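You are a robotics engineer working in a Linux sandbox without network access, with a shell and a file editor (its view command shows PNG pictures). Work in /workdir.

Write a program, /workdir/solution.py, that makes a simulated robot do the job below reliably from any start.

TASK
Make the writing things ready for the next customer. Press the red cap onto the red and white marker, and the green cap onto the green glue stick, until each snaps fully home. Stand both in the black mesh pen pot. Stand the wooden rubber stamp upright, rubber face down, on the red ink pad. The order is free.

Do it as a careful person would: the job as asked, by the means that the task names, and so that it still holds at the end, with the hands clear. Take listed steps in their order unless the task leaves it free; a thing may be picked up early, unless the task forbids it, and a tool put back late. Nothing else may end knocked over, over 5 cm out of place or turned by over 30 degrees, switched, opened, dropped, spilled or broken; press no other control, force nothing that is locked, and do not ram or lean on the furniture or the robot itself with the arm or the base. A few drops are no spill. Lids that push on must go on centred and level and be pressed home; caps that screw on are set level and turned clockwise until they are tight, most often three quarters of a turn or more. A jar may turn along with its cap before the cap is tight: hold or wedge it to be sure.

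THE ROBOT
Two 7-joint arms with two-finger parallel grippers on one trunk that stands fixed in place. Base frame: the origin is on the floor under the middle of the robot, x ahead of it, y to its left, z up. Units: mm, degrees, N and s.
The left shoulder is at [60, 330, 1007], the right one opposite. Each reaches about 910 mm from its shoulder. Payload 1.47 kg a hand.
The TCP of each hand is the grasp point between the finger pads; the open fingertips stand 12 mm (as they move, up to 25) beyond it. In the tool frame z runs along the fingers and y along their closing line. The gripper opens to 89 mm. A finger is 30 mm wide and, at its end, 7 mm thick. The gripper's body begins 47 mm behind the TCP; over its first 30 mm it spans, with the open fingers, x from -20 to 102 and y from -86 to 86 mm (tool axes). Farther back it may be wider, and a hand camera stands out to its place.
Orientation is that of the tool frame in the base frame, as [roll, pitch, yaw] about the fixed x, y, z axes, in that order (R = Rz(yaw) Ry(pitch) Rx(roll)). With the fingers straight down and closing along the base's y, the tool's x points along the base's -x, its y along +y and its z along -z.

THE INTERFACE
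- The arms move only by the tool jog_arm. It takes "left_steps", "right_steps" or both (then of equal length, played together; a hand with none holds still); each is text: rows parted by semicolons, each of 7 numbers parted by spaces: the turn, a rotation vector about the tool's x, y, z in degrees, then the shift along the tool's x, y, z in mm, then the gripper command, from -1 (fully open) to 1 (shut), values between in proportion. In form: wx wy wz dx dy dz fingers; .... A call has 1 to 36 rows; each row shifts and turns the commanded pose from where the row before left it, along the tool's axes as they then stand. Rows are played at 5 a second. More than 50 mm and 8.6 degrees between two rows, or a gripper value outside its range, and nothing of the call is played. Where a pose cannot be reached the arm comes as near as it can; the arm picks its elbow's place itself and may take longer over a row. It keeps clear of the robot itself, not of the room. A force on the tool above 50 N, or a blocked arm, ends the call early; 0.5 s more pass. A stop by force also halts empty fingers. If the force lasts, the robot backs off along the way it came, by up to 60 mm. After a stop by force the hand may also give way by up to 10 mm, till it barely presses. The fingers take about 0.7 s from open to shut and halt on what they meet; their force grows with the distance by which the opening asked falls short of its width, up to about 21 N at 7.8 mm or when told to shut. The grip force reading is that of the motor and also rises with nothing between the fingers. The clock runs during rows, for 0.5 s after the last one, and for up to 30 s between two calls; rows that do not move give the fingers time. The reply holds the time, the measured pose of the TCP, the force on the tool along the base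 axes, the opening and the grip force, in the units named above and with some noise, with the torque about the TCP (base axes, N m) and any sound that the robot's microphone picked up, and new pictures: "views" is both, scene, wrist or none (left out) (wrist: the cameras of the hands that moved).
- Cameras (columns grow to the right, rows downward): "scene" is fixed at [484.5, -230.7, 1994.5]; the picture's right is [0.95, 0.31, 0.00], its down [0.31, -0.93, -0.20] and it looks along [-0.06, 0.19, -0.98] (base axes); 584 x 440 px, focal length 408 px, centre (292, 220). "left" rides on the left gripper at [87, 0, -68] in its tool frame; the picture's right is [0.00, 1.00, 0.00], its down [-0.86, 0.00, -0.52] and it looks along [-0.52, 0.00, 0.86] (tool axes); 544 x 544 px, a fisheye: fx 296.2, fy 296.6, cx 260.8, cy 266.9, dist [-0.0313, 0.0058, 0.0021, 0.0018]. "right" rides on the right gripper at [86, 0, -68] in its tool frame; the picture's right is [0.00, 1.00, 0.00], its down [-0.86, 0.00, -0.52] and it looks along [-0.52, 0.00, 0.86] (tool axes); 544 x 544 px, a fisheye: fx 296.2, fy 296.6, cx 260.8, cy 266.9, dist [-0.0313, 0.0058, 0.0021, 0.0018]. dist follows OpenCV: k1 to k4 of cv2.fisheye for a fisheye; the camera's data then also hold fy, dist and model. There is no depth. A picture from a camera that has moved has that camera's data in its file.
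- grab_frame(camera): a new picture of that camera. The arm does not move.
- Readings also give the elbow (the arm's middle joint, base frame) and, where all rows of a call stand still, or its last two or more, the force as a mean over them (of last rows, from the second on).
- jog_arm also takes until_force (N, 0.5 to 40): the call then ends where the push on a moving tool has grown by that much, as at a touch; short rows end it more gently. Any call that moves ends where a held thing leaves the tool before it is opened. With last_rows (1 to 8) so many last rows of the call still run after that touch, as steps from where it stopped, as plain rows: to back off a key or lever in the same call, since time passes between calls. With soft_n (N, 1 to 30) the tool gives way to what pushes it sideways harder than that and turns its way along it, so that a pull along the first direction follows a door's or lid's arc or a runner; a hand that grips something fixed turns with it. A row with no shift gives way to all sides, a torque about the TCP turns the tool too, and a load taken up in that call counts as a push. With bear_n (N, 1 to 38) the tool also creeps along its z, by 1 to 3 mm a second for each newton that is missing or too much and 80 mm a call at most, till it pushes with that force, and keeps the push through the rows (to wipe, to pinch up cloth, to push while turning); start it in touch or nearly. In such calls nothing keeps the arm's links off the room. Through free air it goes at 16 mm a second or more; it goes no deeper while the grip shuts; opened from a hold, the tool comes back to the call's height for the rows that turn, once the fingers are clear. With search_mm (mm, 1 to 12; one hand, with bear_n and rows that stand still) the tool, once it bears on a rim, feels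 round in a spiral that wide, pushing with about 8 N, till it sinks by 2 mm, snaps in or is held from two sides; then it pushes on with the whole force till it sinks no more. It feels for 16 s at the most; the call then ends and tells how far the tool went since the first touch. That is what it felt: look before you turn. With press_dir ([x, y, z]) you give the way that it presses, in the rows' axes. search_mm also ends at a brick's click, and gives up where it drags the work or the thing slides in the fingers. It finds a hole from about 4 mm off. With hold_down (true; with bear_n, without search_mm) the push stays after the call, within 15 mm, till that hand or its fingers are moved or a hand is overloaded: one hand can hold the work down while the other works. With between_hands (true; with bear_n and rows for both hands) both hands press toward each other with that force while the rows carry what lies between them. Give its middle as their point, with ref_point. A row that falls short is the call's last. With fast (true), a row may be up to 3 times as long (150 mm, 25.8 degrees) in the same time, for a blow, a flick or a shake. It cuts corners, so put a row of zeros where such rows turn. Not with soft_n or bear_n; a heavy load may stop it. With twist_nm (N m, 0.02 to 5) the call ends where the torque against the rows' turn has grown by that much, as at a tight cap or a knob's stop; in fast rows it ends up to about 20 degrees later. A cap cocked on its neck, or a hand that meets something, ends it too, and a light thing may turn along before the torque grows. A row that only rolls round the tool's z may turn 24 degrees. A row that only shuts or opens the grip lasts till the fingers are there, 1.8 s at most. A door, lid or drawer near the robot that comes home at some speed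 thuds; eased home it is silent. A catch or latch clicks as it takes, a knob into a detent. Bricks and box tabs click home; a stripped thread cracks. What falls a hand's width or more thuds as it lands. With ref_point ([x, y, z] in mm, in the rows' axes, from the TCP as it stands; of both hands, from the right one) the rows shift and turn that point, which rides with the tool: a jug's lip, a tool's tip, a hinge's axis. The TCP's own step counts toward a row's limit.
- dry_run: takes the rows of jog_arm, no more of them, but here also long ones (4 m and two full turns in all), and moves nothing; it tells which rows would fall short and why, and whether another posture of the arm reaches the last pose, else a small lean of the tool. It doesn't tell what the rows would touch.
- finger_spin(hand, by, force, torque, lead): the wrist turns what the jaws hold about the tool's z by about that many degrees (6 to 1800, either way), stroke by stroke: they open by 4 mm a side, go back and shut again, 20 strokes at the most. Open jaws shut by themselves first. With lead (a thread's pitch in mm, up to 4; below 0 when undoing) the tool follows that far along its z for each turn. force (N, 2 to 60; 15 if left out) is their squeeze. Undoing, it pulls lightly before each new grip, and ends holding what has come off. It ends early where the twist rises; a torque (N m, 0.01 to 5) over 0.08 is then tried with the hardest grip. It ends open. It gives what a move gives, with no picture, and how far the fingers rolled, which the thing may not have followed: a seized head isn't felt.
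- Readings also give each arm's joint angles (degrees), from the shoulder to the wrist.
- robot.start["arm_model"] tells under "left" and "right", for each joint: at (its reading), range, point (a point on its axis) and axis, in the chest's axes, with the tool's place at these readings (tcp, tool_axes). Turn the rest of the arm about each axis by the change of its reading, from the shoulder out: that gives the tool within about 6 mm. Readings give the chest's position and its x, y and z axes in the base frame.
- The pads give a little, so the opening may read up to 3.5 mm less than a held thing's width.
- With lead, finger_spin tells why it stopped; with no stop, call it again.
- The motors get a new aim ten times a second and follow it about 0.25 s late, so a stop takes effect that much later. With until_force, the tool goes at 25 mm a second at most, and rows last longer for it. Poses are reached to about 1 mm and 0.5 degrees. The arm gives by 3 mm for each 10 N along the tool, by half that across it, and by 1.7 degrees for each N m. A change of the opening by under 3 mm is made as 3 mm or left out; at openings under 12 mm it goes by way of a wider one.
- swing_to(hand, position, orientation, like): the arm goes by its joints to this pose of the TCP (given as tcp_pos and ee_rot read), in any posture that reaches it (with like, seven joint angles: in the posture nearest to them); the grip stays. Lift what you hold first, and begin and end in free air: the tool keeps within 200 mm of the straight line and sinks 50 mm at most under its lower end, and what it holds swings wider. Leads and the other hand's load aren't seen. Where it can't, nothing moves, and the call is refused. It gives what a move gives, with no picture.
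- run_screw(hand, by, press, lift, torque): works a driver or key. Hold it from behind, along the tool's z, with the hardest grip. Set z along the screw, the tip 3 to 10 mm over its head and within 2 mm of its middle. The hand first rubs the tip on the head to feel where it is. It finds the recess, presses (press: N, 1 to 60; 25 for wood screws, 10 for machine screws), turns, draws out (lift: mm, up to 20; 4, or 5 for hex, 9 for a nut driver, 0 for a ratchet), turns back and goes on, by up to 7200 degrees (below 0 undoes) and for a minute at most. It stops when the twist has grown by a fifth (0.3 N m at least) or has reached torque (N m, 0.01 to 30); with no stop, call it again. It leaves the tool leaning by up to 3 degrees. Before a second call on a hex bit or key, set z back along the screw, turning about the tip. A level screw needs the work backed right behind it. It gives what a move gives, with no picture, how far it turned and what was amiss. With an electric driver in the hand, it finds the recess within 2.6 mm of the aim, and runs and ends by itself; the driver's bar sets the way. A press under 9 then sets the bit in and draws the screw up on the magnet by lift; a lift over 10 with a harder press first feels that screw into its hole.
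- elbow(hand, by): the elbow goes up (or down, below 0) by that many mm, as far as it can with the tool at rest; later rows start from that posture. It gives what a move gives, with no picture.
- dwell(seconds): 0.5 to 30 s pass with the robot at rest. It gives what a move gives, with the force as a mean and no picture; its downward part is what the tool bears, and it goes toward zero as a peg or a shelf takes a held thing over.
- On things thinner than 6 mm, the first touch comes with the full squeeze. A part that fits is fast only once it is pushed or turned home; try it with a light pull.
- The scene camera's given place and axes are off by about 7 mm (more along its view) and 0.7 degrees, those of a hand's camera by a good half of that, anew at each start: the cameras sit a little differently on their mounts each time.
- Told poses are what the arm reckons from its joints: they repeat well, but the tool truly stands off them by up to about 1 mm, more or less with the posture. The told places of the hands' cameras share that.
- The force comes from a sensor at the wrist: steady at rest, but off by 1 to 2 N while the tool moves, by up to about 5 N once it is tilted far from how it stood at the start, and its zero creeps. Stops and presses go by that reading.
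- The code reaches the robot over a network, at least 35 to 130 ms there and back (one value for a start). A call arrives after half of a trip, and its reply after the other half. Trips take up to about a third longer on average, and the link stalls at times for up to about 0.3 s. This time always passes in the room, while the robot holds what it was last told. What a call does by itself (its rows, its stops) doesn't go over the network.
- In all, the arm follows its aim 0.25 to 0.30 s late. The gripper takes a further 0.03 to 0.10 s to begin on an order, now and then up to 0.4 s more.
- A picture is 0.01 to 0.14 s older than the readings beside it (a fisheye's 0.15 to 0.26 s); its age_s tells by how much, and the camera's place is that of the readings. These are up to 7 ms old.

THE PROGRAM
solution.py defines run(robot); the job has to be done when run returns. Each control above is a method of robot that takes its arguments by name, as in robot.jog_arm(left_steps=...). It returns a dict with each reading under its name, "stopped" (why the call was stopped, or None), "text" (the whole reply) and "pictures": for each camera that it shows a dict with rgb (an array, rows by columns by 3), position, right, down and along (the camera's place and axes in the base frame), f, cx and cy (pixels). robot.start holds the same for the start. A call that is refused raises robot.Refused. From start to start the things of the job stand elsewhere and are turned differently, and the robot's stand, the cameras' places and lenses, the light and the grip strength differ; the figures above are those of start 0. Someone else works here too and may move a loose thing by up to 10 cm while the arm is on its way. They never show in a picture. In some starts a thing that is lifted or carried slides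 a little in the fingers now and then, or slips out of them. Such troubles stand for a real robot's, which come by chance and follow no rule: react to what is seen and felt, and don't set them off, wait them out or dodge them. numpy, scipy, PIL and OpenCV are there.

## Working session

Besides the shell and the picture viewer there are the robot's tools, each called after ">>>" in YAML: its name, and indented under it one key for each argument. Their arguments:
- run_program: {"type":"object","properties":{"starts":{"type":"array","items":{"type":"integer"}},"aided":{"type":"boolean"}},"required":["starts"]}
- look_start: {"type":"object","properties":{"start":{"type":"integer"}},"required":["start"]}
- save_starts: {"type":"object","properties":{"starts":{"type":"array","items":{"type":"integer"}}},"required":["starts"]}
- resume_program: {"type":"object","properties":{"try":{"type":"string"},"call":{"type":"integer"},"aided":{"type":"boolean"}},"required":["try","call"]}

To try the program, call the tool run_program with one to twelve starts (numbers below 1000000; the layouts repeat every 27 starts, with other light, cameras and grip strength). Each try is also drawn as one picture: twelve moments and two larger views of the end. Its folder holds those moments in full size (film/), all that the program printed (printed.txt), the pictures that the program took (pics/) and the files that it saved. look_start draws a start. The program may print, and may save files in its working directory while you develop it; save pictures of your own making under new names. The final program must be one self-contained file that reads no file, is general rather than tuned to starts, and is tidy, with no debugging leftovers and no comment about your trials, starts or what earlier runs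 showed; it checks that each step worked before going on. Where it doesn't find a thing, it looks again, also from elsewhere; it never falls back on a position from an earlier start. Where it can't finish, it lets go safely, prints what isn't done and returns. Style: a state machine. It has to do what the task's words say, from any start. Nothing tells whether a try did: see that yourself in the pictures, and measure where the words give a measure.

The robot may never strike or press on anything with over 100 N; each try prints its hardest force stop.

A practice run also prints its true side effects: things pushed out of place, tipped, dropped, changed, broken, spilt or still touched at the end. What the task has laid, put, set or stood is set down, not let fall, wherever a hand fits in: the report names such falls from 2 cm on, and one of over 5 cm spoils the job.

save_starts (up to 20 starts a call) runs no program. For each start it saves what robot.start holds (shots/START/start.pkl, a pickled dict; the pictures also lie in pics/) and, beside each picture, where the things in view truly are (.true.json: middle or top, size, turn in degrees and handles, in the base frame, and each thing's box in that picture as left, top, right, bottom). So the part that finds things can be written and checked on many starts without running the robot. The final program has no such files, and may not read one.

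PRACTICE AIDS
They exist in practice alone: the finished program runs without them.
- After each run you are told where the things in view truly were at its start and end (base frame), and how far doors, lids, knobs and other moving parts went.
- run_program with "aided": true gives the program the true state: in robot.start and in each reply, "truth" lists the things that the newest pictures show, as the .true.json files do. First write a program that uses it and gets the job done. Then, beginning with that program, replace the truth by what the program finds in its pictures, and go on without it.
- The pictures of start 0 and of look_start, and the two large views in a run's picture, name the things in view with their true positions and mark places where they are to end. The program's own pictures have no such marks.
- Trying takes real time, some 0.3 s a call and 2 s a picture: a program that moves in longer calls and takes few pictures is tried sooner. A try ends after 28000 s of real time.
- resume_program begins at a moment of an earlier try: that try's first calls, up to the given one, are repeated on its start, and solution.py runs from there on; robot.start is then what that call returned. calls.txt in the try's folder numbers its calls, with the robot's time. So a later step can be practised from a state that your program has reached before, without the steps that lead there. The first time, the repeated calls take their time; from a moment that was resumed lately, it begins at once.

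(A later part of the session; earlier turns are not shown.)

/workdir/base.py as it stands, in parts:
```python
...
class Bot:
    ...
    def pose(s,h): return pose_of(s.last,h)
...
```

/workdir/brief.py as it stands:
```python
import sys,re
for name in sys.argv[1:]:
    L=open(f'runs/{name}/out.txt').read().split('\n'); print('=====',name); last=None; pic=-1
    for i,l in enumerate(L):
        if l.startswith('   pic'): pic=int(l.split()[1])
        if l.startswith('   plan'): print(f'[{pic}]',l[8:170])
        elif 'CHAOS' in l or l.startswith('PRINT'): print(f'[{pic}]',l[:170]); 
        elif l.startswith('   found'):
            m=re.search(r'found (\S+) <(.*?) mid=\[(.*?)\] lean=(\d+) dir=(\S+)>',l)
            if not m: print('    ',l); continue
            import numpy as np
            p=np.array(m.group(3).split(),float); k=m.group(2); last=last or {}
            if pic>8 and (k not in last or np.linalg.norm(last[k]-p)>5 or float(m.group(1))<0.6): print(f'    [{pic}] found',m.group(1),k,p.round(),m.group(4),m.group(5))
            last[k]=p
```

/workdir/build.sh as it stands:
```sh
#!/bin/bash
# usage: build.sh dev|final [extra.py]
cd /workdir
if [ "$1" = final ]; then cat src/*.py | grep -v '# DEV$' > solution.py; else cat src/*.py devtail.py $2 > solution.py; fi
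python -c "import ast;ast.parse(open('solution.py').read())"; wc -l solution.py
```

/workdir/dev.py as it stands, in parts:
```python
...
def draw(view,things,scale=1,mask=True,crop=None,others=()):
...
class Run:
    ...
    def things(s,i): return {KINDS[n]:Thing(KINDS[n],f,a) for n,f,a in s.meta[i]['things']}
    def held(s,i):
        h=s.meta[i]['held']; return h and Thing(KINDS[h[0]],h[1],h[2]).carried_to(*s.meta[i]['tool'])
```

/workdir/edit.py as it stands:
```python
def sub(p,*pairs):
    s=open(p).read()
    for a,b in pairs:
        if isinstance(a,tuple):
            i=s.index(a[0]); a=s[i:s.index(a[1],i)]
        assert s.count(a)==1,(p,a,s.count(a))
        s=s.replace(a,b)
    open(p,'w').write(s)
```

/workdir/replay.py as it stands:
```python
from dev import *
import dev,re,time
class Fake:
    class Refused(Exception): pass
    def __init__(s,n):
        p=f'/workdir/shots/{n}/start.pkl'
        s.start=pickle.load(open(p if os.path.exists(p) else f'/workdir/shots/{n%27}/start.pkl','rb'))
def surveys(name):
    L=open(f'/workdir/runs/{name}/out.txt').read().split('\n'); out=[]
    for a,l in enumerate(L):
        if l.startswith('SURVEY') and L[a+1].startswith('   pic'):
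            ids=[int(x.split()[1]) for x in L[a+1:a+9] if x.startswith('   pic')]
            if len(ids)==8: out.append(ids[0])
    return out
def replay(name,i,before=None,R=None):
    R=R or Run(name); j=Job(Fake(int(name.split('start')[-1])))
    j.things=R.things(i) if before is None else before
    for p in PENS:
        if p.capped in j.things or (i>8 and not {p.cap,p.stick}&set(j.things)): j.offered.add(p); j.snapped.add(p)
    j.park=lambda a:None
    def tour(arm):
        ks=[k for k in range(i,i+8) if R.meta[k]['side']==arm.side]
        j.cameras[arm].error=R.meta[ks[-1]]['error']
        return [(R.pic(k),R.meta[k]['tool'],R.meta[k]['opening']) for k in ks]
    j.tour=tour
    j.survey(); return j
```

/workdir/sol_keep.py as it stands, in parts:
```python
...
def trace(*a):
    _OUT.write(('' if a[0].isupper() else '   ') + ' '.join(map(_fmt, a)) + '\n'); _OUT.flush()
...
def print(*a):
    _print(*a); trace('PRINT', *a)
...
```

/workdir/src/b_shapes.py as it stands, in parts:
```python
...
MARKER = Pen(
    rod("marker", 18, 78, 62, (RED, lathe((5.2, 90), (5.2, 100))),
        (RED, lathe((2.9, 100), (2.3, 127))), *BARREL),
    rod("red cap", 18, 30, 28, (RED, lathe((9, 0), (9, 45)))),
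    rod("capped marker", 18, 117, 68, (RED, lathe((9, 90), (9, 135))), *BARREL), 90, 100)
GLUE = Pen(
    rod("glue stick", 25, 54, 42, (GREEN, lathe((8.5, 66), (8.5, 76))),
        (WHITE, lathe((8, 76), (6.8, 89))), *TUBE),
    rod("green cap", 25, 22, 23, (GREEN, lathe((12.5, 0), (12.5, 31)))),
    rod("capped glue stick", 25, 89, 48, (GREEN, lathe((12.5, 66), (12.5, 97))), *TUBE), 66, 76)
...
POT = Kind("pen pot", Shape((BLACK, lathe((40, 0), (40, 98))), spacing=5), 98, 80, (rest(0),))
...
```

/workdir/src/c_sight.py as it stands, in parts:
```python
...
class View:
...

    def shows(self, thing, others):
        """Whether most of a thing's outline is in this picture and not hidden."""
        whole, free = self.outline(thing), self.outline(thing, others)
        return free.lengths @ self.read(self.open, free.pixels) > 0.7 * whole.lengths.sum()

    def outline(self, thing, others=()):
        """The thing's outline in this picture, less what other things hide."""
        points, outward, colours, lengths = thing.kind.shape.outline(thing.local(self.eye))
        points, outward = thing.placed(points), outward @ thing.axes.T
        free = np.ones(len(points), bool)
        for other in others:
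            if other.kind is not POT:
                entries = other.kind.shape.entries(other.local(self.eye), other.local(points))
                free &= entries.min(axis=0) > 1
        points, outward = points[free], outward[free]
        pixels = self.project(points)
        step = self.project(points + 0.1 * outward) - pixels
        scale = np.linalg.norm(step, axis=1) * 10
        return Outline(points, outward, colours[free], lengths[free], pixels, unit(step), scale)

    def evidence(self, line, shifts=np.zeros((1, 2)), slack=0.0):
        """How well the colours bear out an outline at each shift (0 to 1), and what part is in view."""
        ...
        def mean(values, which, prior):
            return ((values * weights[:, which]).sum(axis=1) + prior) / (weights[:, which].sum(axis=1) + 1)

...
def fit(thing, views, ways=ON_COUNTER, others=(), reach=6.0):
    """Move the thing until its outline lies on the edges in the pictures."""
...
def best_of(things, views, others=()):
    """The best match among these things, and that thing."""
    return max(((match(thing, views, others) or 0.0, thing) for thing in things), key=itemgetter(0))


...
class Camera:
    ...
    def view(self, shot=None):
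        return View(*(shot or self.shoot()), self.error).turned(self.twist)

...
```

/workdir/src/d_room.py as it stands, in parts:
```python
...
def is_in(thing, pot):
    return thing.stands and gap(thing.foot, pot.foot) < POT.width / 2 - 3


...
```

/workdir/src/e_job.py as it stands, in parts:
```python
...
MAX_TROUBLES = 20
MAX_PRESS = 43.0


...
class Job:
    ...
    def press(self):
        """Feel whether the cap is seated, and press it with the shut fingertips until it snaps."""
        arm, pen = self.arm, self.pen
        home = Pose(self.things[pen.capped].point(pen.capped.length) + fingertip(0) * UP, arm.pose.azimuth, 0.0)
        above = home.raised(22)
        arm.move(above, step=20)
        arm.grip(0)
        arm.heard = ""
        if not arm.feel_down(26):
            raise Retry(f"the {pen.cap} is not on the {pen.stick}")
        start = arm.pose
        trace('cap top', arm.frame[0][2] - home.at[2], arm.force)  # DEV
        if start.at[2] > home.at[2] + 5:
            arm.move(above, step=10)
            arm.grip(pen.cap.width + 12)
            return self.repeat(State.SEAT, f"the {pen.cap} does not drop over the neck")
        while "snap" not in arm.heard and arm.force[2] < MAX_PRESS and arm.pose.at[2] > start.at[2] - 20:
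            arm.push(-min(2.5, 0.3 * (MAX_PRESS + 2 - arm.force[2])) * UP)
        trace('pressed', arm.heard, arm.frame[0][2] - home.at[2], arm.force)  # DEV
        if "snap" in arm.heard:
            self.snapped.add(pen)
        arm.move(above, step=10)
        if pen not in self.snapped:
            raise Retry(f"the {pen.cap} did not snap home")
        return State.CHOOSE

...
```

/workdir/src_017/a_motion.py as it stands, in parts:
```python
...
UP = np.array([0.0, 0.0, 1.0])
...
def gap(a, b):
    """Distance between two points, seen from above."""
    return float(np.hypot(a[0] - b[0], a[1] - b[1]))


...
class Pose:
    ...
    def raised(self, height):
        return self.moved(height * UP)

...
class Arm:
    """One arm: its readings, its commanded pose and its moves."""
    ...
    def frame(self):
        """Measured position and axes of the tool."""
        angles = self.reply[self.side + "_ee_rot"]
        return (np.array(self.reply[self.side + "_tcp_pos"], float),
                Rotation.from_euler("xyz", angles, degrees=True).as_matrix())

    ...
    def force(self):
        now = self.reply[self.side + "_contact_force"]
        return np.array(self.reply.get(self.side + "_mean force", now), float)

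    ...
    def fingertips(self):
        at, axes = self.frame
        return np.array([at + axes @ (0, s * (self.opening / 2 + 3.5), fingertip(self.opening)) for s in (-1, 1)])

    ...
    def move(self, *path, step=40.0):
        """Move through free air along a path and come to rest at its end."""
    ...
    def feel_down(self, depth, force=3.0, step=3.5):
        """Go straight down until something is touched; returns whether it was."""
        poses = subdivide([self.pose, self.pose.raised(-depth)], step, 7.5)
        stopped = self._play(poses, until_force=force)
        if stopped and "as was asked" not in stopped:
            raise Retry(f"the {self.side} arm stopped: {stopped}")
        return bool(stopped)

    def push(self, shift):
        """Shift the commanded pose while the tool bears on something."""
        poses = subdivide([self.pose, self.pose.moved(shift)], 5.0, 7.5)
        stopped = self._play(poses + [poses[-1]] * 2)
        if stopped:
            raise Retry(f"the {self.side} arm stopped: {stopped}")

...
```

View /workdir/runs/019_start53/film.png

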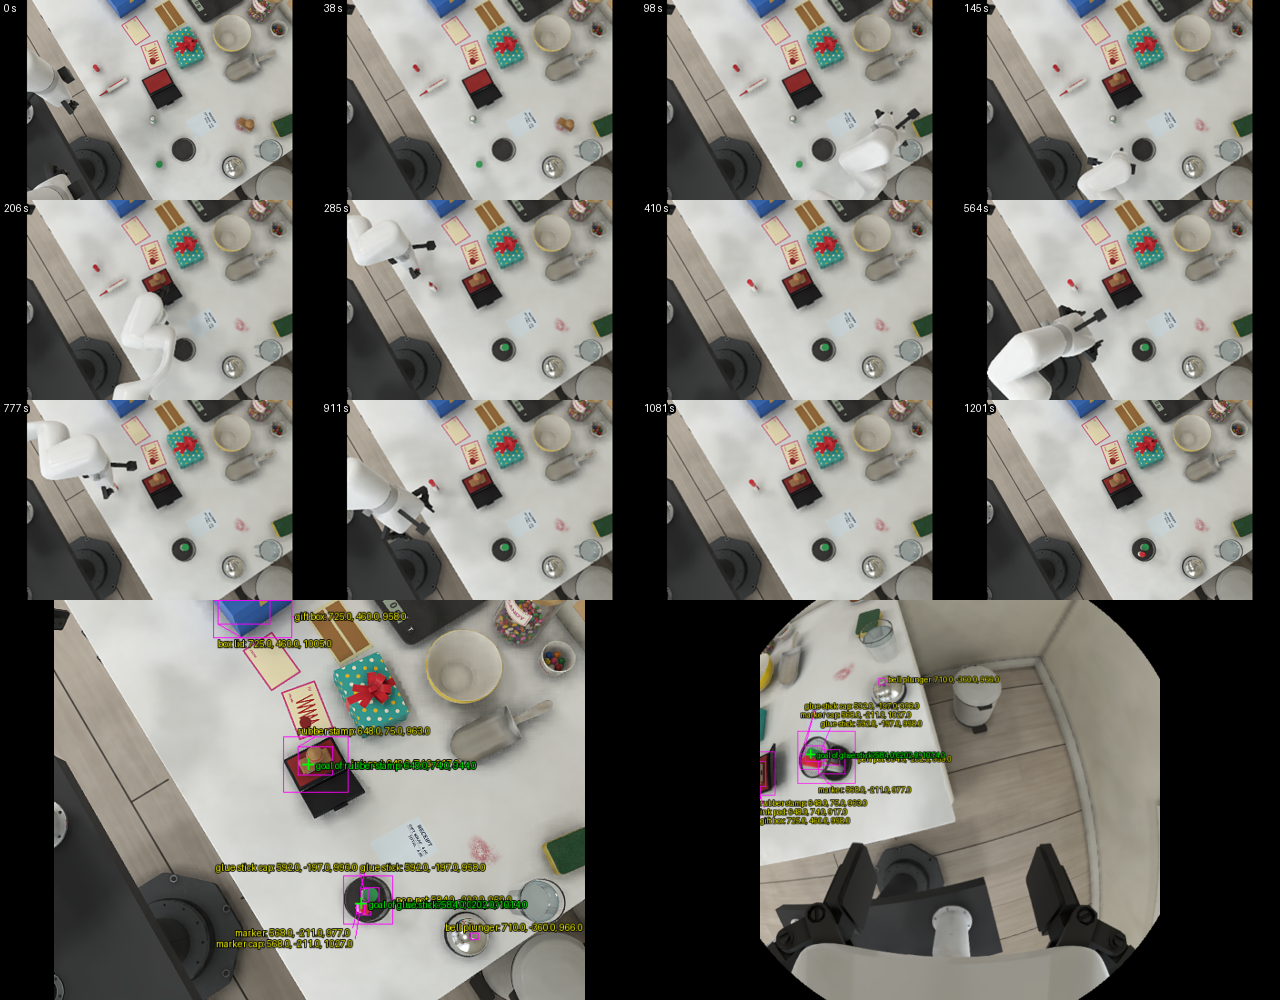

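```bash
cd /workdir && grep -h -E "cap top|pressed" runs/01[567]*/out.txt | paste - - | awk '{$1=$1};1' | head -80; ./build.sh dev
```

```text
cap top 1.20 [0.2 0.1 0.6] pressed snap -0.40 [-4.3 0.9 21.9]
cap top 1.30 [-0.1 0.4 0.3] pressed snap -0.30 [-1.6 1. 19.7]
cap top 1.40 [-0.3 -0.1 0.9] pressed snap -0.30 [-4.8 -3.1 26.6]
cap top 0.80 [ 0.5 -0.5 -0.2] pressed snap -0.60 [-1. 0.1 16.3]
cap top 1.40 [ 0.5 -0.3 0.8] pressed snap -0.30 [-3.1 -1.3 19.5]
cap top 1.70 [-0.1 0.3 0.3] pressed snap -0.20 [-1.6 0.7 17.5]
cap top 0.60 [ 0.1 -0.2 0.8] pressed snap -0.80 [-1.9 -2.3 17.9]
cap top 1.50 [-0.2 0. 0.4] pressed snap -0.30 [-2.4 0.6 28.9]
cap top 1.30 [0. 0.2 0.6] pressed snap -0.40 [-2.4 -3.2 22.6]
cap top 1.20 [-0.4 -0.4 0.7] pressed snap -0.10 [-2.2 -0.3 25.9]
cap top 1.20 [0.1 0.2 1. ] pressed snap -0.40 [-4.3 0. 20.2]
cap top 1.60 [0.1 0.1 0.9] pressed snap 0.20 [-0.8 0.5 20.3]
cap top 1.10 [-0.4 -0.2 0.7] pressed snap -0.20 [-4.2 -1.1 22.3]
cap top 1.50 [0.3 0.3 0.2] pressed snap -0.30 [-0.8 -0.3 23.6]
cap top 1.70 [0. 0.1 0.3] pressed snap 0.40 [-2.9 0. 17.1]
cap top 1.50 [0.2 0.1 0.9] pressed snap 0.00 [-0.8 0.7 15. ]
cap top 1.60 [ 0.1 -0.4 0.4] pressed snap 0.10 [-1.8 -2.6 15.6]
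cap top 1.00 [-0.1 0.1 0.4] pressed snap -0.10 [-0.7 0.8 22.7]
cap top 1.40 [-0.4 -0.2 1. ] pressed snap 0.00 [-2.9 0.2 15.2]
cap top 1.10 [-0.1 0.1 0.5] pressed snap -0.40 [-1.2 0.7 14.9]
cap top 1.80 [0. 0. 0.6] pressed snap 0.20 [-1.2 -2.5 16.8]
cap top 0.80 [0.3 0.5 0.4] pressed snap -0.60 [-0.9 0.8 15.7]
cap top 1.40 [-0.2 0.6 1. ] pressed snap -0.10 [-2.2 -1.3 16.2]
cap top 1.20 [-0.1 -0.3 0.4] pressed snap -0.40 [-0.8 1. 16.1]
cap top 2.80 [0.2 0.2 0.9] pressed snap 1.30 [-3.9 -0.2 22.2]
cap top 0.90 [-0.2 0.4 0.5] pressed snap -0.60 [-1.2 0.6 25.3]
cap top 1.50 [-0.3 0.3 0.8] pressed snap 0.00 [-1.2 2.1 16.4]
cap top 1.40 [-0.2 0.2 0.6] pressed snap -0.10 [-1.1 1.1 22.7]
cap top 0.80 [-0.1 0. 0. ] pressed snap -0.60 [-1.6 -1.3 21.2]
cap top 1.30 [ 0.3 -0.4 0.1] pressed snap 0.00 [-0.8 0.4 20.5]
cap top 1.60 [0. 0.2 0.4] pressed snap 0.00 [-5. -1.1 29.3]
cap top 0.70 [ 0.3 -0.3 0.5] pressed snap -0.40 [-0.3 0.6 13.3]
cap top 1.20 [0. 0.1 0.6] pressed snap -0.20 [-4.4 -2. 25.8]
cap top 1.20 [-0.1 0.4 0.4] pressed snap -0.30 [-1.4 0.9 19.6]
cap top 1.50 [0.3 0.2 0.4] pressed snap 0.00 [-4.3 -0.6 23.1]
cap top 1.40 [-0.2 -0.3 0.2] pressed snap 0.10 [-0.9 0.1 12.8]
cap top 0.40 [-0.2 -0.7 1.1] pressed snap -1.20 [-3.4 1.4 18.6]
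cap top 0.40 [ 0.2 -0.4 0.4] pressed snap -1.30 [-0.8 0.1 21.8]
cap top 1.80 [ 0. -0.1 0.9] pressed snap 0.50 [-1.8 -1.5 15. ]
cap top 0.80 [-0.2 0.7 0.4] pressed snap -0.80 [-0.7 1.1 14.4]
cap top 0.80 [-0.6 -0.3 0.9] pressed snap -0.40 [-3.1 -1.7 15.6]
cap top 1.60 [0.1 0.1 0.7] pressed snap 0.10 [-0.2 0.8 14.8]
cap top 1.30 [-0.1 -0.3 0.4] pressed snap -0.20 [-3.2 -4.6 28.1]
cap top 1.50 [ 0. -0.3 0.7] pressed snap 0.20 [-1.6 0.8 23.2]
cap top 1.20 [-0.1 0.3 0.6] pressed snap -0.20 [-4.8 0.1 23.1]
cap top 0.70 [0.2 0.1 0.6] pressed snap -0.80 [-1.7 1.5 26.6]
cap top 1.30 [0. 0. 0.6] pressed snap 0.00 [-2.6 -0.7 14.8]
cap top 1.20 [-0.1 0.3 0.8] pressed snap -0.50 [-2.7 1.2 27.6]
cap top 1.30 [-0.3 0.3 1.2] pressed snap 0.10 [-1.5 0.9 14.9]
PRINT Not done: the green cap is not pressed home; the glue stick does not stand in the pot. cap top 1.40 [0.1 0.1 0.8]
pressed snap -0.20 [-3.2 -0.5 21.3] cap top 1.40 [-0.4 -0.3 1.3]
pressed snap -0.10 [-1.8 0.6 18.8] cap top 1.20 [ 0.1 -0.3 0.9]
pressed snap -0.20 [-4.6 0.1 25.9] cap top 1.30 [1.3 0.6 0.4]
pressed snap -0.10 [ 1. 1.5 15.8] cap top 1.20 [0.1 0.6 1.2]
pressed snap -0.60 [-1.1 0.4 19.8] cap top 1.40 [-0.7 0.4 1.6]
pressed snap -0.20 [-2.9 1.9 27.2] cap top 1.40 [0.1 0.1 0.8]
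pressed snap 0.10 [-2.9 -2.2 18.9] cap top 1.60 [-0.1 -0.7 1.1]
pressed snap 0.10 [-0.9 -0.6 15.7] cap top 0.90 [ 0.5 -0.2 1.3]
pressed snap -0.60 [-4.7 -0.6 26.2] cap top 1.30 [ 0.3 -0.2 0.6]
pressed snap -0.30 [-1.6 0.4 21.6] cap top 1.10 [ 0.3 -0.1 0.6]
pressed snap -0.10 [-3.2 -2. 20.4] cap top 1.40 [-0.4 0.2 0.6]
pressed snap -0.10 [-0.9 0.7 13.7] cap top -0.40 [0.4 0.4 0.7]
pressed snap -1.70 [-1.6 -1.8 13.4] cap top 1.00 [0.1 0. 0.5]
pressed snap -0.70 [-0.8 -0.7 19.7] cap top 0.90 [-0.1 -0.1 0.8]
pressed snap -0.50 [-2.5 -0.2 14.2] cap top 1.30 [-0.5 -0.2 1. ]
pressed snap 0.00 [-1.4 0. 15. ] cap top 1.40 [ 0. -0.2 0.6]
pressed snap -0.10 [-2.7 0.2 21.6] cap top 1.20 [-0.1 0.2 0.4]
pressed snap -0.30 [-0.5 0.6 13.7] cap top 1.40 [0. 0.2 0.5]
pressed snap 0.00 [-5.1 -0.6 26.4] cap top 1.90 [0.2 0.2 0.8]
pressed snap 0.40 [-2.1 1.1 26.4] cap top 1.80 [-0.5 0.5 0.9]
pressed snap 0.40 [-2.2 -0.3 16.4] cap top 1.30 [0.9 0.7 0.5]
pressed snap 0.20 [-0.3 1.5 15.5]
1725 solution.py
```

>>> run_program:
  starts: [52,53]

```text
start 52: the program ran to its end; ended at 429 s after 253 calls; force stops 0; side effects: none; picture: runs/020_start52/film.png
truly, at the start (base frame, mm): marker middle [387.0, 150.0, 919.0], turned -90.0 degrees; pen pot middle [354.0, -97.0, 959.0], turned -18.0 degrees; glue stick middle [394.0, -241.0, 954.0], turned 5.0 degrees; rubber stamp middle [621.0, 19.0, 949.0], turned -176.0 degrees; ink pad middle [523.0, -49.0, 917.0], turned -179.0 degrees; glue stick cap middle [380.0, -200.0, 925.0], turned -90.0 degrees; marker cap middle [370.0, 250.0, 932.0], turned -90.0 degrees; ink pad lid middle [524.0, -121.0, 936.0], turned to 150.0 degrees (shut 0.0, open 150.0)
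truly, at the end (base frame, mm): marker middle [344.0, -115.0, 977.0], turned 151.0 degrees; pen pot middle [354.0, -97.0, 959.0], turned -18.0 degrees; glue stick middle [359.0, -89.0, 958.0], turned 43.0 degrees; rubber stamp middle [525.0, -50.0, 963.0], turned 174.0 degrees; ink pad middle [523.0, -49.0, 917.0], turned -179.0 degrees; box lid middle [625.0, 460.0, 1005.0], turned -86.0 degrees; bell plunger middle [610.0, -360.0, 966.0], slid to -0.0 (shut 0.0, open 4.0); gift box middle [625.0, 460.0, 958.0], turned -86.0 degrees; marker cap middle [344.0, -115.0, 1027.0], turned 172.0 degrees; desk bell middle [610.0, -360.0, 933.0], turned -90.0 degrees; gift card middle [590.0, 310.0, 910.0], turned -88.0 degrees; glue stick cap middle [359.0, -89.0, 996.0], turned -63.0 degrees
truly, parts that move: ink pad lid turns from 0 (shut) to 150 (open) degrees: 150 at the start, 150 to 150 on the way, 150 at the end; bell plunger slides from 0 (shut) to 4 (open) mm: -0 at the start, -0 to -0 on the way, -0 at the end; candy scale tare button slides from 0 (shut) to 2 (open) mm: -0 at the start, -0 to -0 on the way, -0 at the end; toy car front wheels turns from 0 (shut) to 360 (open) degrees: -0 at the start, -0 to -0 on the way, -0 at the end; spray bottle trigger turns from 0 (shut) to 20 (open) degrees: -0 at the start, -0 to -0 on the way, -0 at the end
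The writing things are ready.

start 53: the program ran to its end; ended at 796 s after 455 calls; force stops 0; side effects: none; picture: runs/020_start53/film.png
truly, at the start (base frame, mm): marker middle [487.0, 150.0, 919.0], turned -90.0 degrees; pen pot middle [584.0, -202.0, 959.0], turned -137.0 degrees; glue stick middle [550.0, -47.0, 954.0], turned 57.0 degrees; rubber stamp middle [842.0, -254.0, 949.0], turned -66.0 degrees; ink pad middle [648.0, 74.0, 917.0], turned 175.0 degrees; marker cap middle [470.0, 250.0, 932.0], turned -90.0 degrees; ink pad lid middle [641.0, 2.0, 936.0], turned to 150.0 degrees (shut 0.0, open 150.0); glue stick cap middle [480.0, -200.0, 925.0], turned -90.0 degrees; scribbled gift card middle [695.0, 180.0, 910.0], turned -102.0 degrees
truly, at the end (base frame, mm): marker middle [567.0, -209.0, 977.0], turned 86.0 degrees; pen pot middle [584.0, -202.0, 959.0], turned -137.0 degrees; glue stick middle [591.0, -197.0, 958.0], turned 56.0 degrees; rubber stamp middle [648.0, 75.0, 963.0], turned -6.0 degrees; ink pad middle [648.0, 74.0, 917.0], turned 175.0 degrees; marker cap middle [567.0, -209.0, 1027.0], turned 159.0 degrees; glue stick cap middle [591.0, -197.0, 996.0], turned 80.0 degrees; box lid middle [725.0, 460.0, 1005.0], turned -86.0 degrees; bell plunger middle [710.0, -360.0, 966.0], slid to -0.0 (shut 0.0, open 4.0); gift box middle [725.0, 460.0, 958.0], turned -86.0 degrees
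truly, parts that move: ink pad lid turns from 0 (shut) to 150 (open) degrees: 150 at the start, 150 to 150 on the way, 150 at the end; bell plunger slides from 0 (shut) to 4 (open) mm: -0 at the start, -0 to -0 on the way, -0 at the end; candy scale tare button slides from 0 (shut) to 2 (open) mm: -0 at the start, -0 to -0 on the way, -0 at the end; top right unit drawer slides from 0 (shut) to 475 (open) mm: 0 at the start, 0 to 0 on the way, 0 at the end; second right unit drawer slides from 0 (shut) to 475 (open) mm: 0 at the start, 0 to 0 on the way, 0 at the end; toy car front wheels turns from 0 (shut) to 360 (open) degrees: -0 at the start, -0 to -0 on the way, -0 at the end
Starting over from a fresh look: the red cap did not snap home.
Starting over from a fresh look: the red cap did not snap home.
Starting over from a fresh look: the red cap did not snap home.
Starting over from a fresh look: the red cap did not snap home.
The writing things are ready.
```

```bash
cd /workdir && grep -v "pic " runs/020_start53/out.txt | sed -n '/red cap->marker/,$p' | grep -v -E "options|found [0-9.]* <(pen pot|ink|stamp|capped glue)|camera" | cut -c1-200 | head -90; grep -rh "heard\|snap" runs/020_start53/calls.txt | head
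```

```text
   plan cost=4 left red cap->marker upend=False leeway=8 w=18 take=([469.9 250.6 952. ] az=-11 tilt=0) put=([ 488.4  137.4 1053.5] az=-114 tilt=0) 1
TAKE t=274 left ([ 490.1  115.  1100. ] az=-84 tilt=0)
   refit red cap 0.99 [-0.1 -0.5  0. ]
CARRY t=295 left ([ 469.9  250.1 1002. ] az=-11 tilt=0)
   change red cap 0.00 17.20
   refit marker 0.99 [-0.1  0.3  0. ]
SET_DOWN t=305 left ([ 488.3  137.7 1100.8] az=-114 tilt=0)
   touch False 0.00 [ 0.3  0.6 -0.3]
SEAT t=310 left ([ 488.3  137.7 1053.3] az=-114 tilt=0)
   seat 18.00
   seat 18.00
PRESS t=322 left ([ 488.4  137.7 1014. ] az=-24 tilt=0)
   cap top 1.00 [0.3 0.6 0. ]
   pressed  0.30 [-1.1  1.5 24.8]
PRINT Starting over from a fresh look: the red cap did not snap home.
RECOVER t=340 left ([ 488.4  137.7 1091.5] az=-24 tilt=0)
SURVEY t=342 left ([ 488.4  137.7 1100. ] az=-24 tilt=0)
   found 0.91 <capped marker mid=[489.5 137.1 977.5] lean=0 dir=4>
CHOOSE t=389 left ([ 400.  430. 1250.] az=15 tilt=31)
PRESS t=413 left ([ 489.5  137.1 1099. ] az=-24 tilt=0)
   cap top 1.00 [0.6 0.8 0.1]
   pressed  0.00 [-0.1  1.6 24.8]
PRINT Starting over from a fresh look: the red cap did not snap home.
RECOVER t=431 left ([ 489.5  137.1 1091.5] az=-24 tilt=0)
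SURVEY t=434 left ([ 489.5  137.1 1100. ] az=-24 tilt=0)
   found 0.98 <capped marker mid=[490.7 136.1 977.5] lean=0 dir=6>
CHOOSE t=479 left ([ 400.  430. 1250.] az=15 tilt=31)
PRESS t=502 left ([ 490.7  136.1 1099. ] az=-24 tilt=0)
   cap top 0.90 [ 0.6  0.8 -0.3]
   pressed  -0.10 [ 0.1  1.6 24.7]
PRINT Starting over from a fresh look: the red cap did not snap home.
RECOVER t=520 left ([ 490.7  136.1 1091.5] az=-24 tilt=0)
SURVEY t=522 left ([ 490.7  136.1 1100. ] az=-24 tilt=0)
   found 0.94 <capped marker mid=[491.4 136.  977.5] lean=0 dir=-6>
CHOOSE t=568 left ([ 400.  430. 1250.] az=15 tilt=31)
PRESS t=592 left ([ 491.4  136.  1099. ] az=-24 tilt=0)
   cap top 1.20 [0.6 1.  0. ]
   pressed  -0.10 [ 0.1  2.1 24.9]
PRINT Starting over from a fresh look: the red cap did not snap home.
RECOVER t=610 left ([ 491.4  136.  1091.5] az=-24 tilt=0)
SURVEY t=612 left ([ 491.4  136.  1100. ] az=-24 tilt=0)
   found 0.96 <capped marker mid=[492.4 135.3 977.5] lean=0 dir=-8>
CHOOSE t=659 left ([ 400.  430. 1250.] az=15 tilt=31)
PRESS t=683 left ([ 492.4  135.3 1099. ] az=-24 tilt=0)
   cap top 1.00 [0.6 0.5 0.1]
   pressed snap -0.30 [-1.5  2.  25.8]
CHOOSE t=701 left ([ 492.4  135.3 1091.5] az=-24 tilt=0)
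   plan cost=15 right capped marker->pen pot upend=False leeway=8 w=18 take=([ 490.7  133.5 1038.7] az=47 tilt=12) put=([ 563.  -213.7 1042.7] az=28 tilt=12) 1
TAKE t=707 right ([ 400. -430. 1250.] az=-15 tilt=31)
   refit capped marker 0.99 [ 0.3 -1.6  0. ]
CARRY t=727 right ([ 491.   131.9 1090. ] az=47 tilt=12)
   change capped marker 0.00 17.20
   refit pen pot 1.00 [0.7 0.4 0. ]
SET_DOWN t=738 right ([ 564.  -213.1 1158.2] az=28 tilt=12)
   touch True -0.10 [ 0.3 -0.4  1.1]
   refit capped marker 0.99 [1.2 3.9 0. ]
CHOOSE t=751 right ([ 564.  -213.1 1094. ] az=28 tilt=12)
SURVEY t=751 right ([ 564.  -213.1 1094. ] az=28 tilt=12)
   found 0.98 <capped marker mid=[ 567.4 -208.4  981.5] lean=0 dir=0>
CHOOSE t=796 right ([ 400. -430. 1250.] az=-15 tilt=31)
REPORT t=796 right ([ 400. -430. 1250.] az=-15 tilt=31)
PRINT The writing things are ready.
```

```bash
cd /workdir && awk '$2>315 && $2<345' runs/020_start53/calls.txt; cat > /tmp/exp.py <<'EOF'

def run(robot):
    arm = Arm(robot, "left")
    print({k: v for k, v in robot.start.items() if k.startswith('left')})
    arm.asked_opening = 0
    print(arm.feel_down(26))
    z0 = arm.pose.at[2]
    for i in range(16):
        arm.push(-2.5 * UP)
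        print(i, round(z0 - arm.pose.at[2], 1), round(z0 - arm.frame[0][2], 1), arm.force, arm.reply['left_contact_force'], arm.heard)
        if arm.force[2] > 44: break
    print(arm.reply['text'])
    arm.move(arm.pose.raised(50), step=10)
EOF
cat src/a_motion.py /tmp/exp.py > solution.py
```

```text
179 318.6 s jog_arm
180 320.0 s jog_arm
181 321.5 s jog_arm
182 323.6 s jog_arm
183 325.0 s jog_arm
184 327.4 s jog_arm
185 328.6 s jog_arm
186 329.9 s jog_arm
187 331.2 s jog_arm
188 332.4 s jog_arm
189 333.7 s jog_arm
190 335.0 s jog_arm
191 336.3 s jog_arm
192 337.5 s jog_arm
193 339.8 s jog_arm
194 341.1 s jog_arm
195 342.1 s jog_arm
196 343.8 s jog_arm
```

>>> resume_program:
  try: "020_start53"
  call: 183

```text
start 53: the program ran to its end; ended at 348 s after 16 calls; force stops 0; side effects: none; picture: runs/021_start53/film.png
truly, at the start (base frame, mm): marker middle [487.0, 150.0, 919.0], turned -90.0 degrees; pen pot middle [584.0, -202.0, 959.0], turned -137.0 degrees; glue stick middle [550.0, -47.0, 954.0], turned 57.0 degrees; rubber stamp middle [842.0, -254.0, 949.0], turned -66.0 degrees; ink pad middle [648.0, 74.0, 917.0], turned 175.0 degrees; marker cap middle [470.0, 250.0, 932.0], turned -90.0 degrees; ink pad lid middle [641.0, 2.0, 936.0], turned to 150.0 degrees (shut 0.0, open 150.0); glue stick cap middle [480.0, -200.0, 925.0], turned -90.0 degrees; scribbled gift card middle [695.0, 180.0, 910.0], turned -102.0 degrees
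truly, at the end (base frame, mm): marker middle [493.0, 135.0, 974.0], turned 104.0 degrees; pen pot middle [584.0, -202.0, 959.0], turned -137.0 degrees; glue stick middle [591.0, -197.0, 958.0], turned 56.0 degrees; rubber stamp middle [648.0, 75.0, 963.0], turned -6.0 degrees; ink pad middle [648.0, 74.0, 917.0], turned 175.0 degrees; marker cap middle [493.0, 134.0, 1023.0], turned -175.0 degrees; ink pad lid middle [641.0, 2.0, 936.0], turned to 150.0 degrees (shut 0.0, open 150.0); scribbled gift card middle [695.0, 180.0, 910.0], turned -102.0 degrees; gift card middle [690.0, 310.0, 910.0], turned -88.0 degrees; wrapped gift middle [815.0, 130.0, 940.0], turned -98.0 degrees; glue stick cap middle [591.0, -197.0, 996.0], turned 80.0 degrees; receipt card middle [705.0, -160.0, 910.0], turned -94.0 degrees; packing tape strip middle [825.0, 290.0, 911.0], turned -90.0 degrees; box lid middle [725.0, 460.0, 1005.0], turned -86.0 degrees; gift box middle [725.0, 460.0, 958.0], turned -86.0 degrees; top right unit drawer middle [627.0, -120.0, 780.0], slid to 0.0 (shut 0.0, open 475.0)
truly, parts that move: ink pad lid turns from 0 (shut) to 150 (open) degrees: 150 at the start, 150 to 150 on the way, 150 at the end; bell plunger slides from 0 (shut) to 4 (open) mm: -0 at the start, -0 to -0 on the way, -0 at the end; candy scale tare button slides from 0 (shut) to 2 (open) mm: -0 at the start, -0 to -0 on the way, -0 at the end; top right unit drawer slides from 0 (shut) to 475 (open) mm: 0 at the start, 0 to 0 on the way, 0 at the end; second right unit drawer slides from 0 (shut) to 475 (open) mm: 0 at the start, 0 to 0 on the way, 0 at the end
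{'left_tcp_pos': [488.1, 137.8, 1091.6], 'left_ee_rot': [179.8, -0.1, -24.1], 'left_contact_force': [0.4, 0.7, -0.8], 'left_mean force': [0.38, 0.66, -0.66], 'left_ft_torque': [-0.09, 0.06, 0.01], 'left_grip_width': 0.0, 'left_finger_force': 22.6, 'left_joint angles': [17.2, -1.7, 6.8, 98.4, 0.4, 83.2, -0.2], 'left_elbow': [100.1, 311.2, 1301.1], "left joints allow a turn about the tool's z of": [170.0, -170.0]}
True
0 2.5 0.1 [0.18 0.85 2.6 ] [0.3, 0.9, 2.6] 
1 5.0 0.3 [-0.1   0.89  6.17] [0.0, 0.9, 6.0] 
2 7.5 0.3 [-0.39  0.9   9.08] [-0.4, 0.9, 9.1] 
3 10.0 0.4 [-0.66  0.94 12.72] [-0.6, 1.0, 12.8] 
4 12.5 0.5 [-0.78  1.05 15.76] [-0.8, 1.0, 15.8] 
5 15.0 0.3 [-1.05  1.11 19.23] [-1.1, 1.1, 19.7] 
6 17.5 0.4 [-1.04  1.27 22.1 ] [-0.9, 1.3, 22.0] 
7 20.0 0.9 [-0.6   1.43 24.44] [-0.7, 1.6, 24.5] 
8 22.5 1.6 [-1.66  1.94 28.01] [-1.6, 1.9, 28.2] snap
9 25.0 1.6 [-1.94  2.05 31.07] [-2.0, 2.0, 31.2] snap
10 27.5 1.5 [-2.44  2.27 35.1 ] [-2.5, 2.3, 35.2] snap
11 30.0 1.6 [-2.81  2.24 38.02] [-2.8, 2.3, 38.0] snap
12 32.5 1.6 [-2.94  2.72 41.54] [-2.9, 2.8, 41.7] snap
13 35.0 1.6 [-3.27  2.74 44.41] [-3.4, 2.8, 44.5] snap
time_s: 345.2
left_tcp_pos: [492.3, 136.3, 1068.9]
left_ee_rot: [-179.8, -2.1, -24.1]
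left_contact_force: [-3.4, 2.8, 44.5]
left_mean force: [-3.27, 2.74, 44.41]
left_ft_torque: [0.04, 0.38, 0.0]
left_grip_width: 0.0
left_finger_force: 22.0
left_joint angles: [17.1, -2.7, 6.9, 103.8, 0.2, 76.8, -0.1]
left_elbow: [93.8, 313.0, 1302.1]
right_tcp_pos: [399.5, -430.3, 1250.0]
right_ee_rot: [-179.8, -31.0, -14.9]
right_contact_force: [-0.8, -0.5, 1.4]
right_mean force: [-0.84, -0.56, 1.33]
right_ft_torque: [0.09, 0.01, 0.06]
right_grip_width: 88.8
right_finger_force: 0.1
right_joint angles: [-60.4, -45.8, 20.1, 114.9, 28.6, 80.5, -25.3]
right_elbow: [-11.0, -168.0, 1247.1]
left joints allow a turn about the tool's z of: [170.0, -170.0]
chest position: [-0.7, -0.1, 1006.9]
chest axes: [[1.0, 0.0, 0.0009], [0.0, 1.0, 0.0001], [-0.0009, -0.0001, 1.0]]
```

```bash
cd /workdir && cat > /tmp/e5.py <<'EOF'
import sys; sys.path.insert(0,'/workdir')
from edit import sub
sub('/workdir/src/e_job.py',
 (('        while "snap" not in arm.heard and',"        trace('pressed'"),
'''        top = arm.fingertips.mean(axis=0)
        for _ in range(MAX_PUSHES):
            x, y, sunk = top - arm.fingertips.mean(axis=0)
            if "snap" in arm.heard or arm.force[2] >= MAX_PRESS or sunk > 6:
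                break
            arm.push(np.array([x, y, -min(2.5, 0.3 * (MAX_PRESS + 2 - arm.force[2]))]))
'''),
 ("        trace('pressed', arm.heard, arm.frame[0][2] - home.at[2], arm.force)","        trace('pressed', arm.heard, arm.frame[0][2] - home.at[2], arm.force, arm.pose.at - start.at, arm.fingertips.mean(axis=0) - top)"),
 ('''        arm.move(above, step=10)
        if pen not in self.snapped:''','''        arm.move(start, above, step=10)
        if pen not in self.snapped:'''),
 ('MAX_PRESS = 43.0\n','MAX_PRESS = 45.0\nMAX_PUSHES = 25\n'))
EOF
python3 /tmp/e5.py; ls runs/019_start52/pics | grep png | tr '\n' ' '; python3 brief.py 020_start52
```

```text
000_left.png 000_right.png 000_scene.png 009_left.png 013_left.png 017_left.png 020_left.png 027_right.png 031_right.png 034_right.png 038_right.png 048_left.png 051_left.png 060_left.png 065_left.png 074_left.png 083_right.png 086_right.png 094_right.png 099_right.png 127_right.png 130_right.png 138_right.png 143_right.png 152_right.png 157_right.png 161_right.png 168_right.png 173_right.png 183_right.png 191_left.png 194_left.png 202_left.png 205_left.png 208_left.png 212_left.png 217_right.png 220_right.png 224_right.png 227_right.png 235_left.png 238_left.png 245_left.png 250_left.png 277_left.png 280_left.png 287_left.png 292_left.png 300_left.png 306_left.png 309_left.png 312_left.png 315_left.png 320_right.png 324_right.png 327_right.png 330_right.png ===== 020_start52
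[7] cost=6 left stamp->ink pad upend=False leeway=8 w=31 take=([619.6  21.  982.7] az=-29 tilt=12) put=([521.9 -46.3 996.7] az=-39 tilt=12) 1
[12] cost=23 right green cap->glue stick upend=False leeway=8 w=25 take=([ 380.7 -199.1  944. ] az=-68 tilt=0) put=([ 394.6 -240.1 1021.5] az=-75 tilt=0) 1
[16] cost=16 right capped glue stick->pen pot upend=False leeway=8 w=25 take=([ 393.7 -241.4 1011. ] az=15 tilt=0) put=([ 358.6  -90.  1015. ] az=54 tilt=0) 1
[21] cost=14 right marker->None upend=True leeway=8 w=18 take=([382.1 150.9 939.4] az=0 tilt=45) put=([408.6 124.2 978.6] az=-35 tilt=-45) 1
[26] cost=4 left red cap->marker upend=False leeway=8 w=18 take=([370.6 250.9 952. ] az=-14 tilt=0) put=([ 392.   136.2 1053.5] az=-120 tilt=0) 1
[30] cost=1 right capped marker->pen pot upend=False leeway=8 w=18 take=([ 391.6  137.8 1039. ] az=55 tilt=0) put=([ 344.7 -115.  1043. ] az=52 tilt=0) 1
    [43] found 0.86 stamp [524. -49. 963.] 0 174
    [43] found 0.93 capped marker [ 344. -114.  982.] 0 2
    [43] found 0.83 capped glue stick [358. -88. 962.] 0 -2
[43] PRINT The writing things are ready.
```

```bash
cd /workdir && python3 -c "
import cv2,numpy as np
ims=[cv2.imread(f'runs/019_start52/pics/{n}.png') for n in ('183_right','191_left','194_left')]
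cv2.imwrite('v/m.png',np.hstack(ims))"
```

```text
(no output)
```

View /workdir/v/m.png

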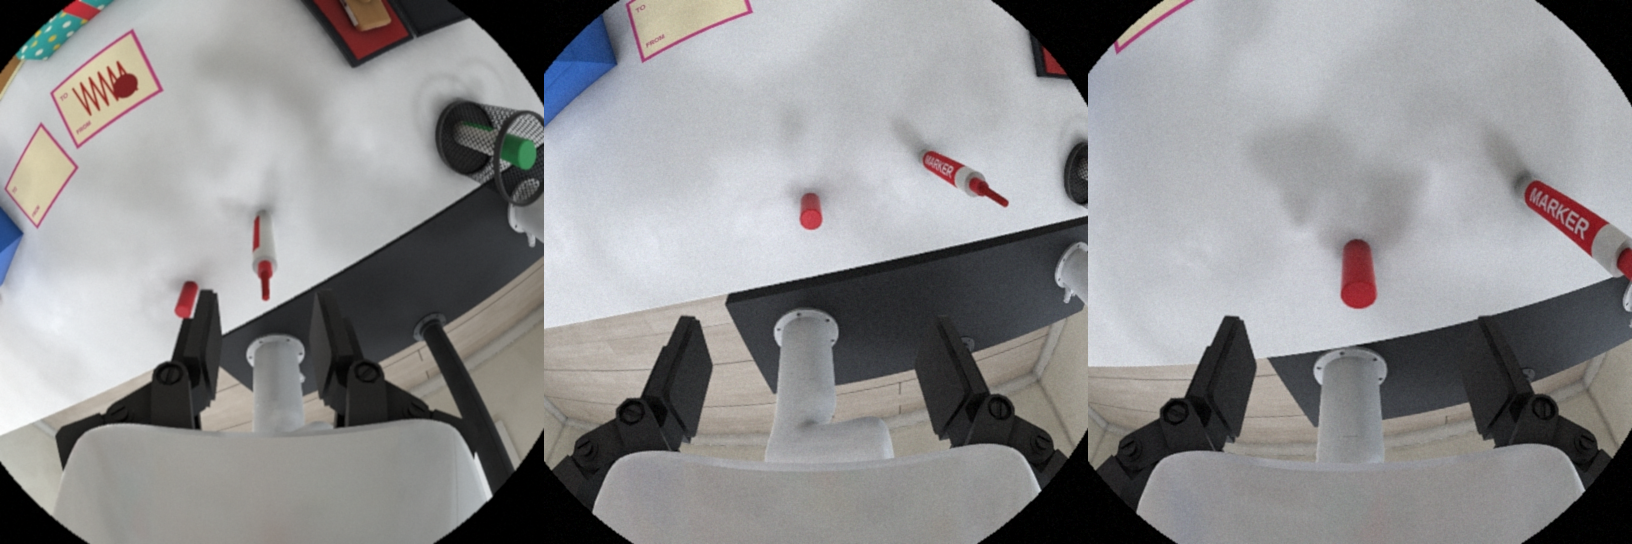

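```bash
cd /workdir && cat > /tmp/e6.py <<'EOF'
import sys; sys.path.insert(0,'/workdir')
from edit import sub
sub('/workdir/src/c_sight.py',
 (('    def shows(self','    def outline(self, thing, others=()):'),
'''    def shows(self, thing, others):
        """Whether most of a thing's coloured outline is in this picture and not hidden."""
        line = self.outline(thing, others)
        return line.size * self.evidence(line)[1][0] > max(0.7 * self.outline(thing).size, 10)

'''))
EOF
python3 /tmp/e6.py; cat > /tmp/t3.py <<'EOF'
import sys; sys.path.insert(0,'/workdir')
from replay import *
# how often would check_neighbours alarm in the saved runs, and how many things does it cover
for name in sys.argv[1:]:
    R=Run(name); S=surveys(name); n=cov=0
    for i in range(len(R.meta)):
        if any(s<=i<s+8 for s in S): continue
        T=R.things(i); v=R.view(i); h=R.held(i)
        for k,t in T.items():
            if gap(t.middle,v.tool[0])>220 or (k in (GLUE.capped,MARKER.capped) and is_in(t,T[POT])): continue
            o=[x for x in T.values() if x is not t]+([h] if h else []); n+=1
            if v.shows(t,o):
                cov+=1; s=best_of([t],[v],o)[0]
                if s<0.2:
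                    s2=best_of([fit(t,[v],others=o,reach=10)],[v],o)[0]
                    if s2<0.3: print('  ',name,i,k,round(s,2),round(s2,2))
    print(name,n,cov,flush=True)
EOF
python3 /tmp/t3.py 017_start4{0,1,2,3,4,5} > o1 2>&1 & python3 /tmp/t3.py 017_start4{6,7,8,9} 017_start5{0,1} 020_start52 > o2 2>&1; wait; cat o1 o2
```

```text
017_start40 84 58
017_start41 86 51
017_start42 107 72
   017_start43 28 green cap 0.1 0.2
017_start43 115 68
017_start44 131 76
017_start45 47 30
017_start46 84 63
017_start47 161 105
017_start48 82 62
017_start49 81 63
017_start50 75 57
017_start51 134 91
020_start52 65 46
```

```bash
cd /workdir && cat > /tmp/t4.py <<'EOF'
import sys; sys.path.insert(0,'/workdir')
from replay import *
R=Run(sys.argv[1]); ims=[]
for i in map(int,sys.argv[2:]):
    T=list(R.things(i).values()); h=R.held(i); T+=[h] if h else []
    ims.append(draw(R.view(i),T,1,others=T))
while len(ims)%3 and len(ims)>3: ims.append(ims[0]*0)
cv2.imwrite('v/m.png',np.vstack([np.hstack(ims[k:k+3]) for k in range(0,len(ims),3)]))
EOF
cp /tmp/t4.py show.py; python3 show.py 017_start43 27 28 29; grep -B12 -A4 "pic 28 " runs/017_start43/out.txt | cut -c1-160
```

```text
CHOOSE t=192 right ([ 400. -430. 1250.] az=-15 tilt=31)
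   plan cost=26 right green cap->None upend=False leeway=8 w=25 take=([ 434.1 -307.4  935.8] az=104 tilt=0) put=([ 552.5 -320.2  935.8] az=1 tilt=0) 1
TAKE t=192 right ([ 400. -430. 1250.] az=-15 tilt=31)
   pic 24 right
   pic 25 right
   refit green cap 0.99 [-1.5  0.5  0. ]
   pic 26 right
CARRY t=222 right ([ 432.7 -306.9  985.8] az=105 tilt=0)
   pic 27 right
   change green cap 0.02 24.10
SET_DOWN t=230 right ([ 552.3 -320.2  968. ] az=1 tilt=0)
   touch True -0.10 [-0.1  0.6  1.1]
   pic 28 right
   refit green cap 0.98 [  0.4 -13.1   0. ]
CHOOSE t=238 right ([ 552.3 -320.2  986. ] az=1 tilt=0)
   plan cost=38 right green cap->None upend=True leeway=8 w=25 take=([ 546.4 -333.4  939.3] az=1 tilt=45) put=([ 568.8 -329.7  939.5] az=58 tilt=-45) 1
TAKE t=238 right ([ 552.3 -320.2  986. ] az=1 tilt=0)
```

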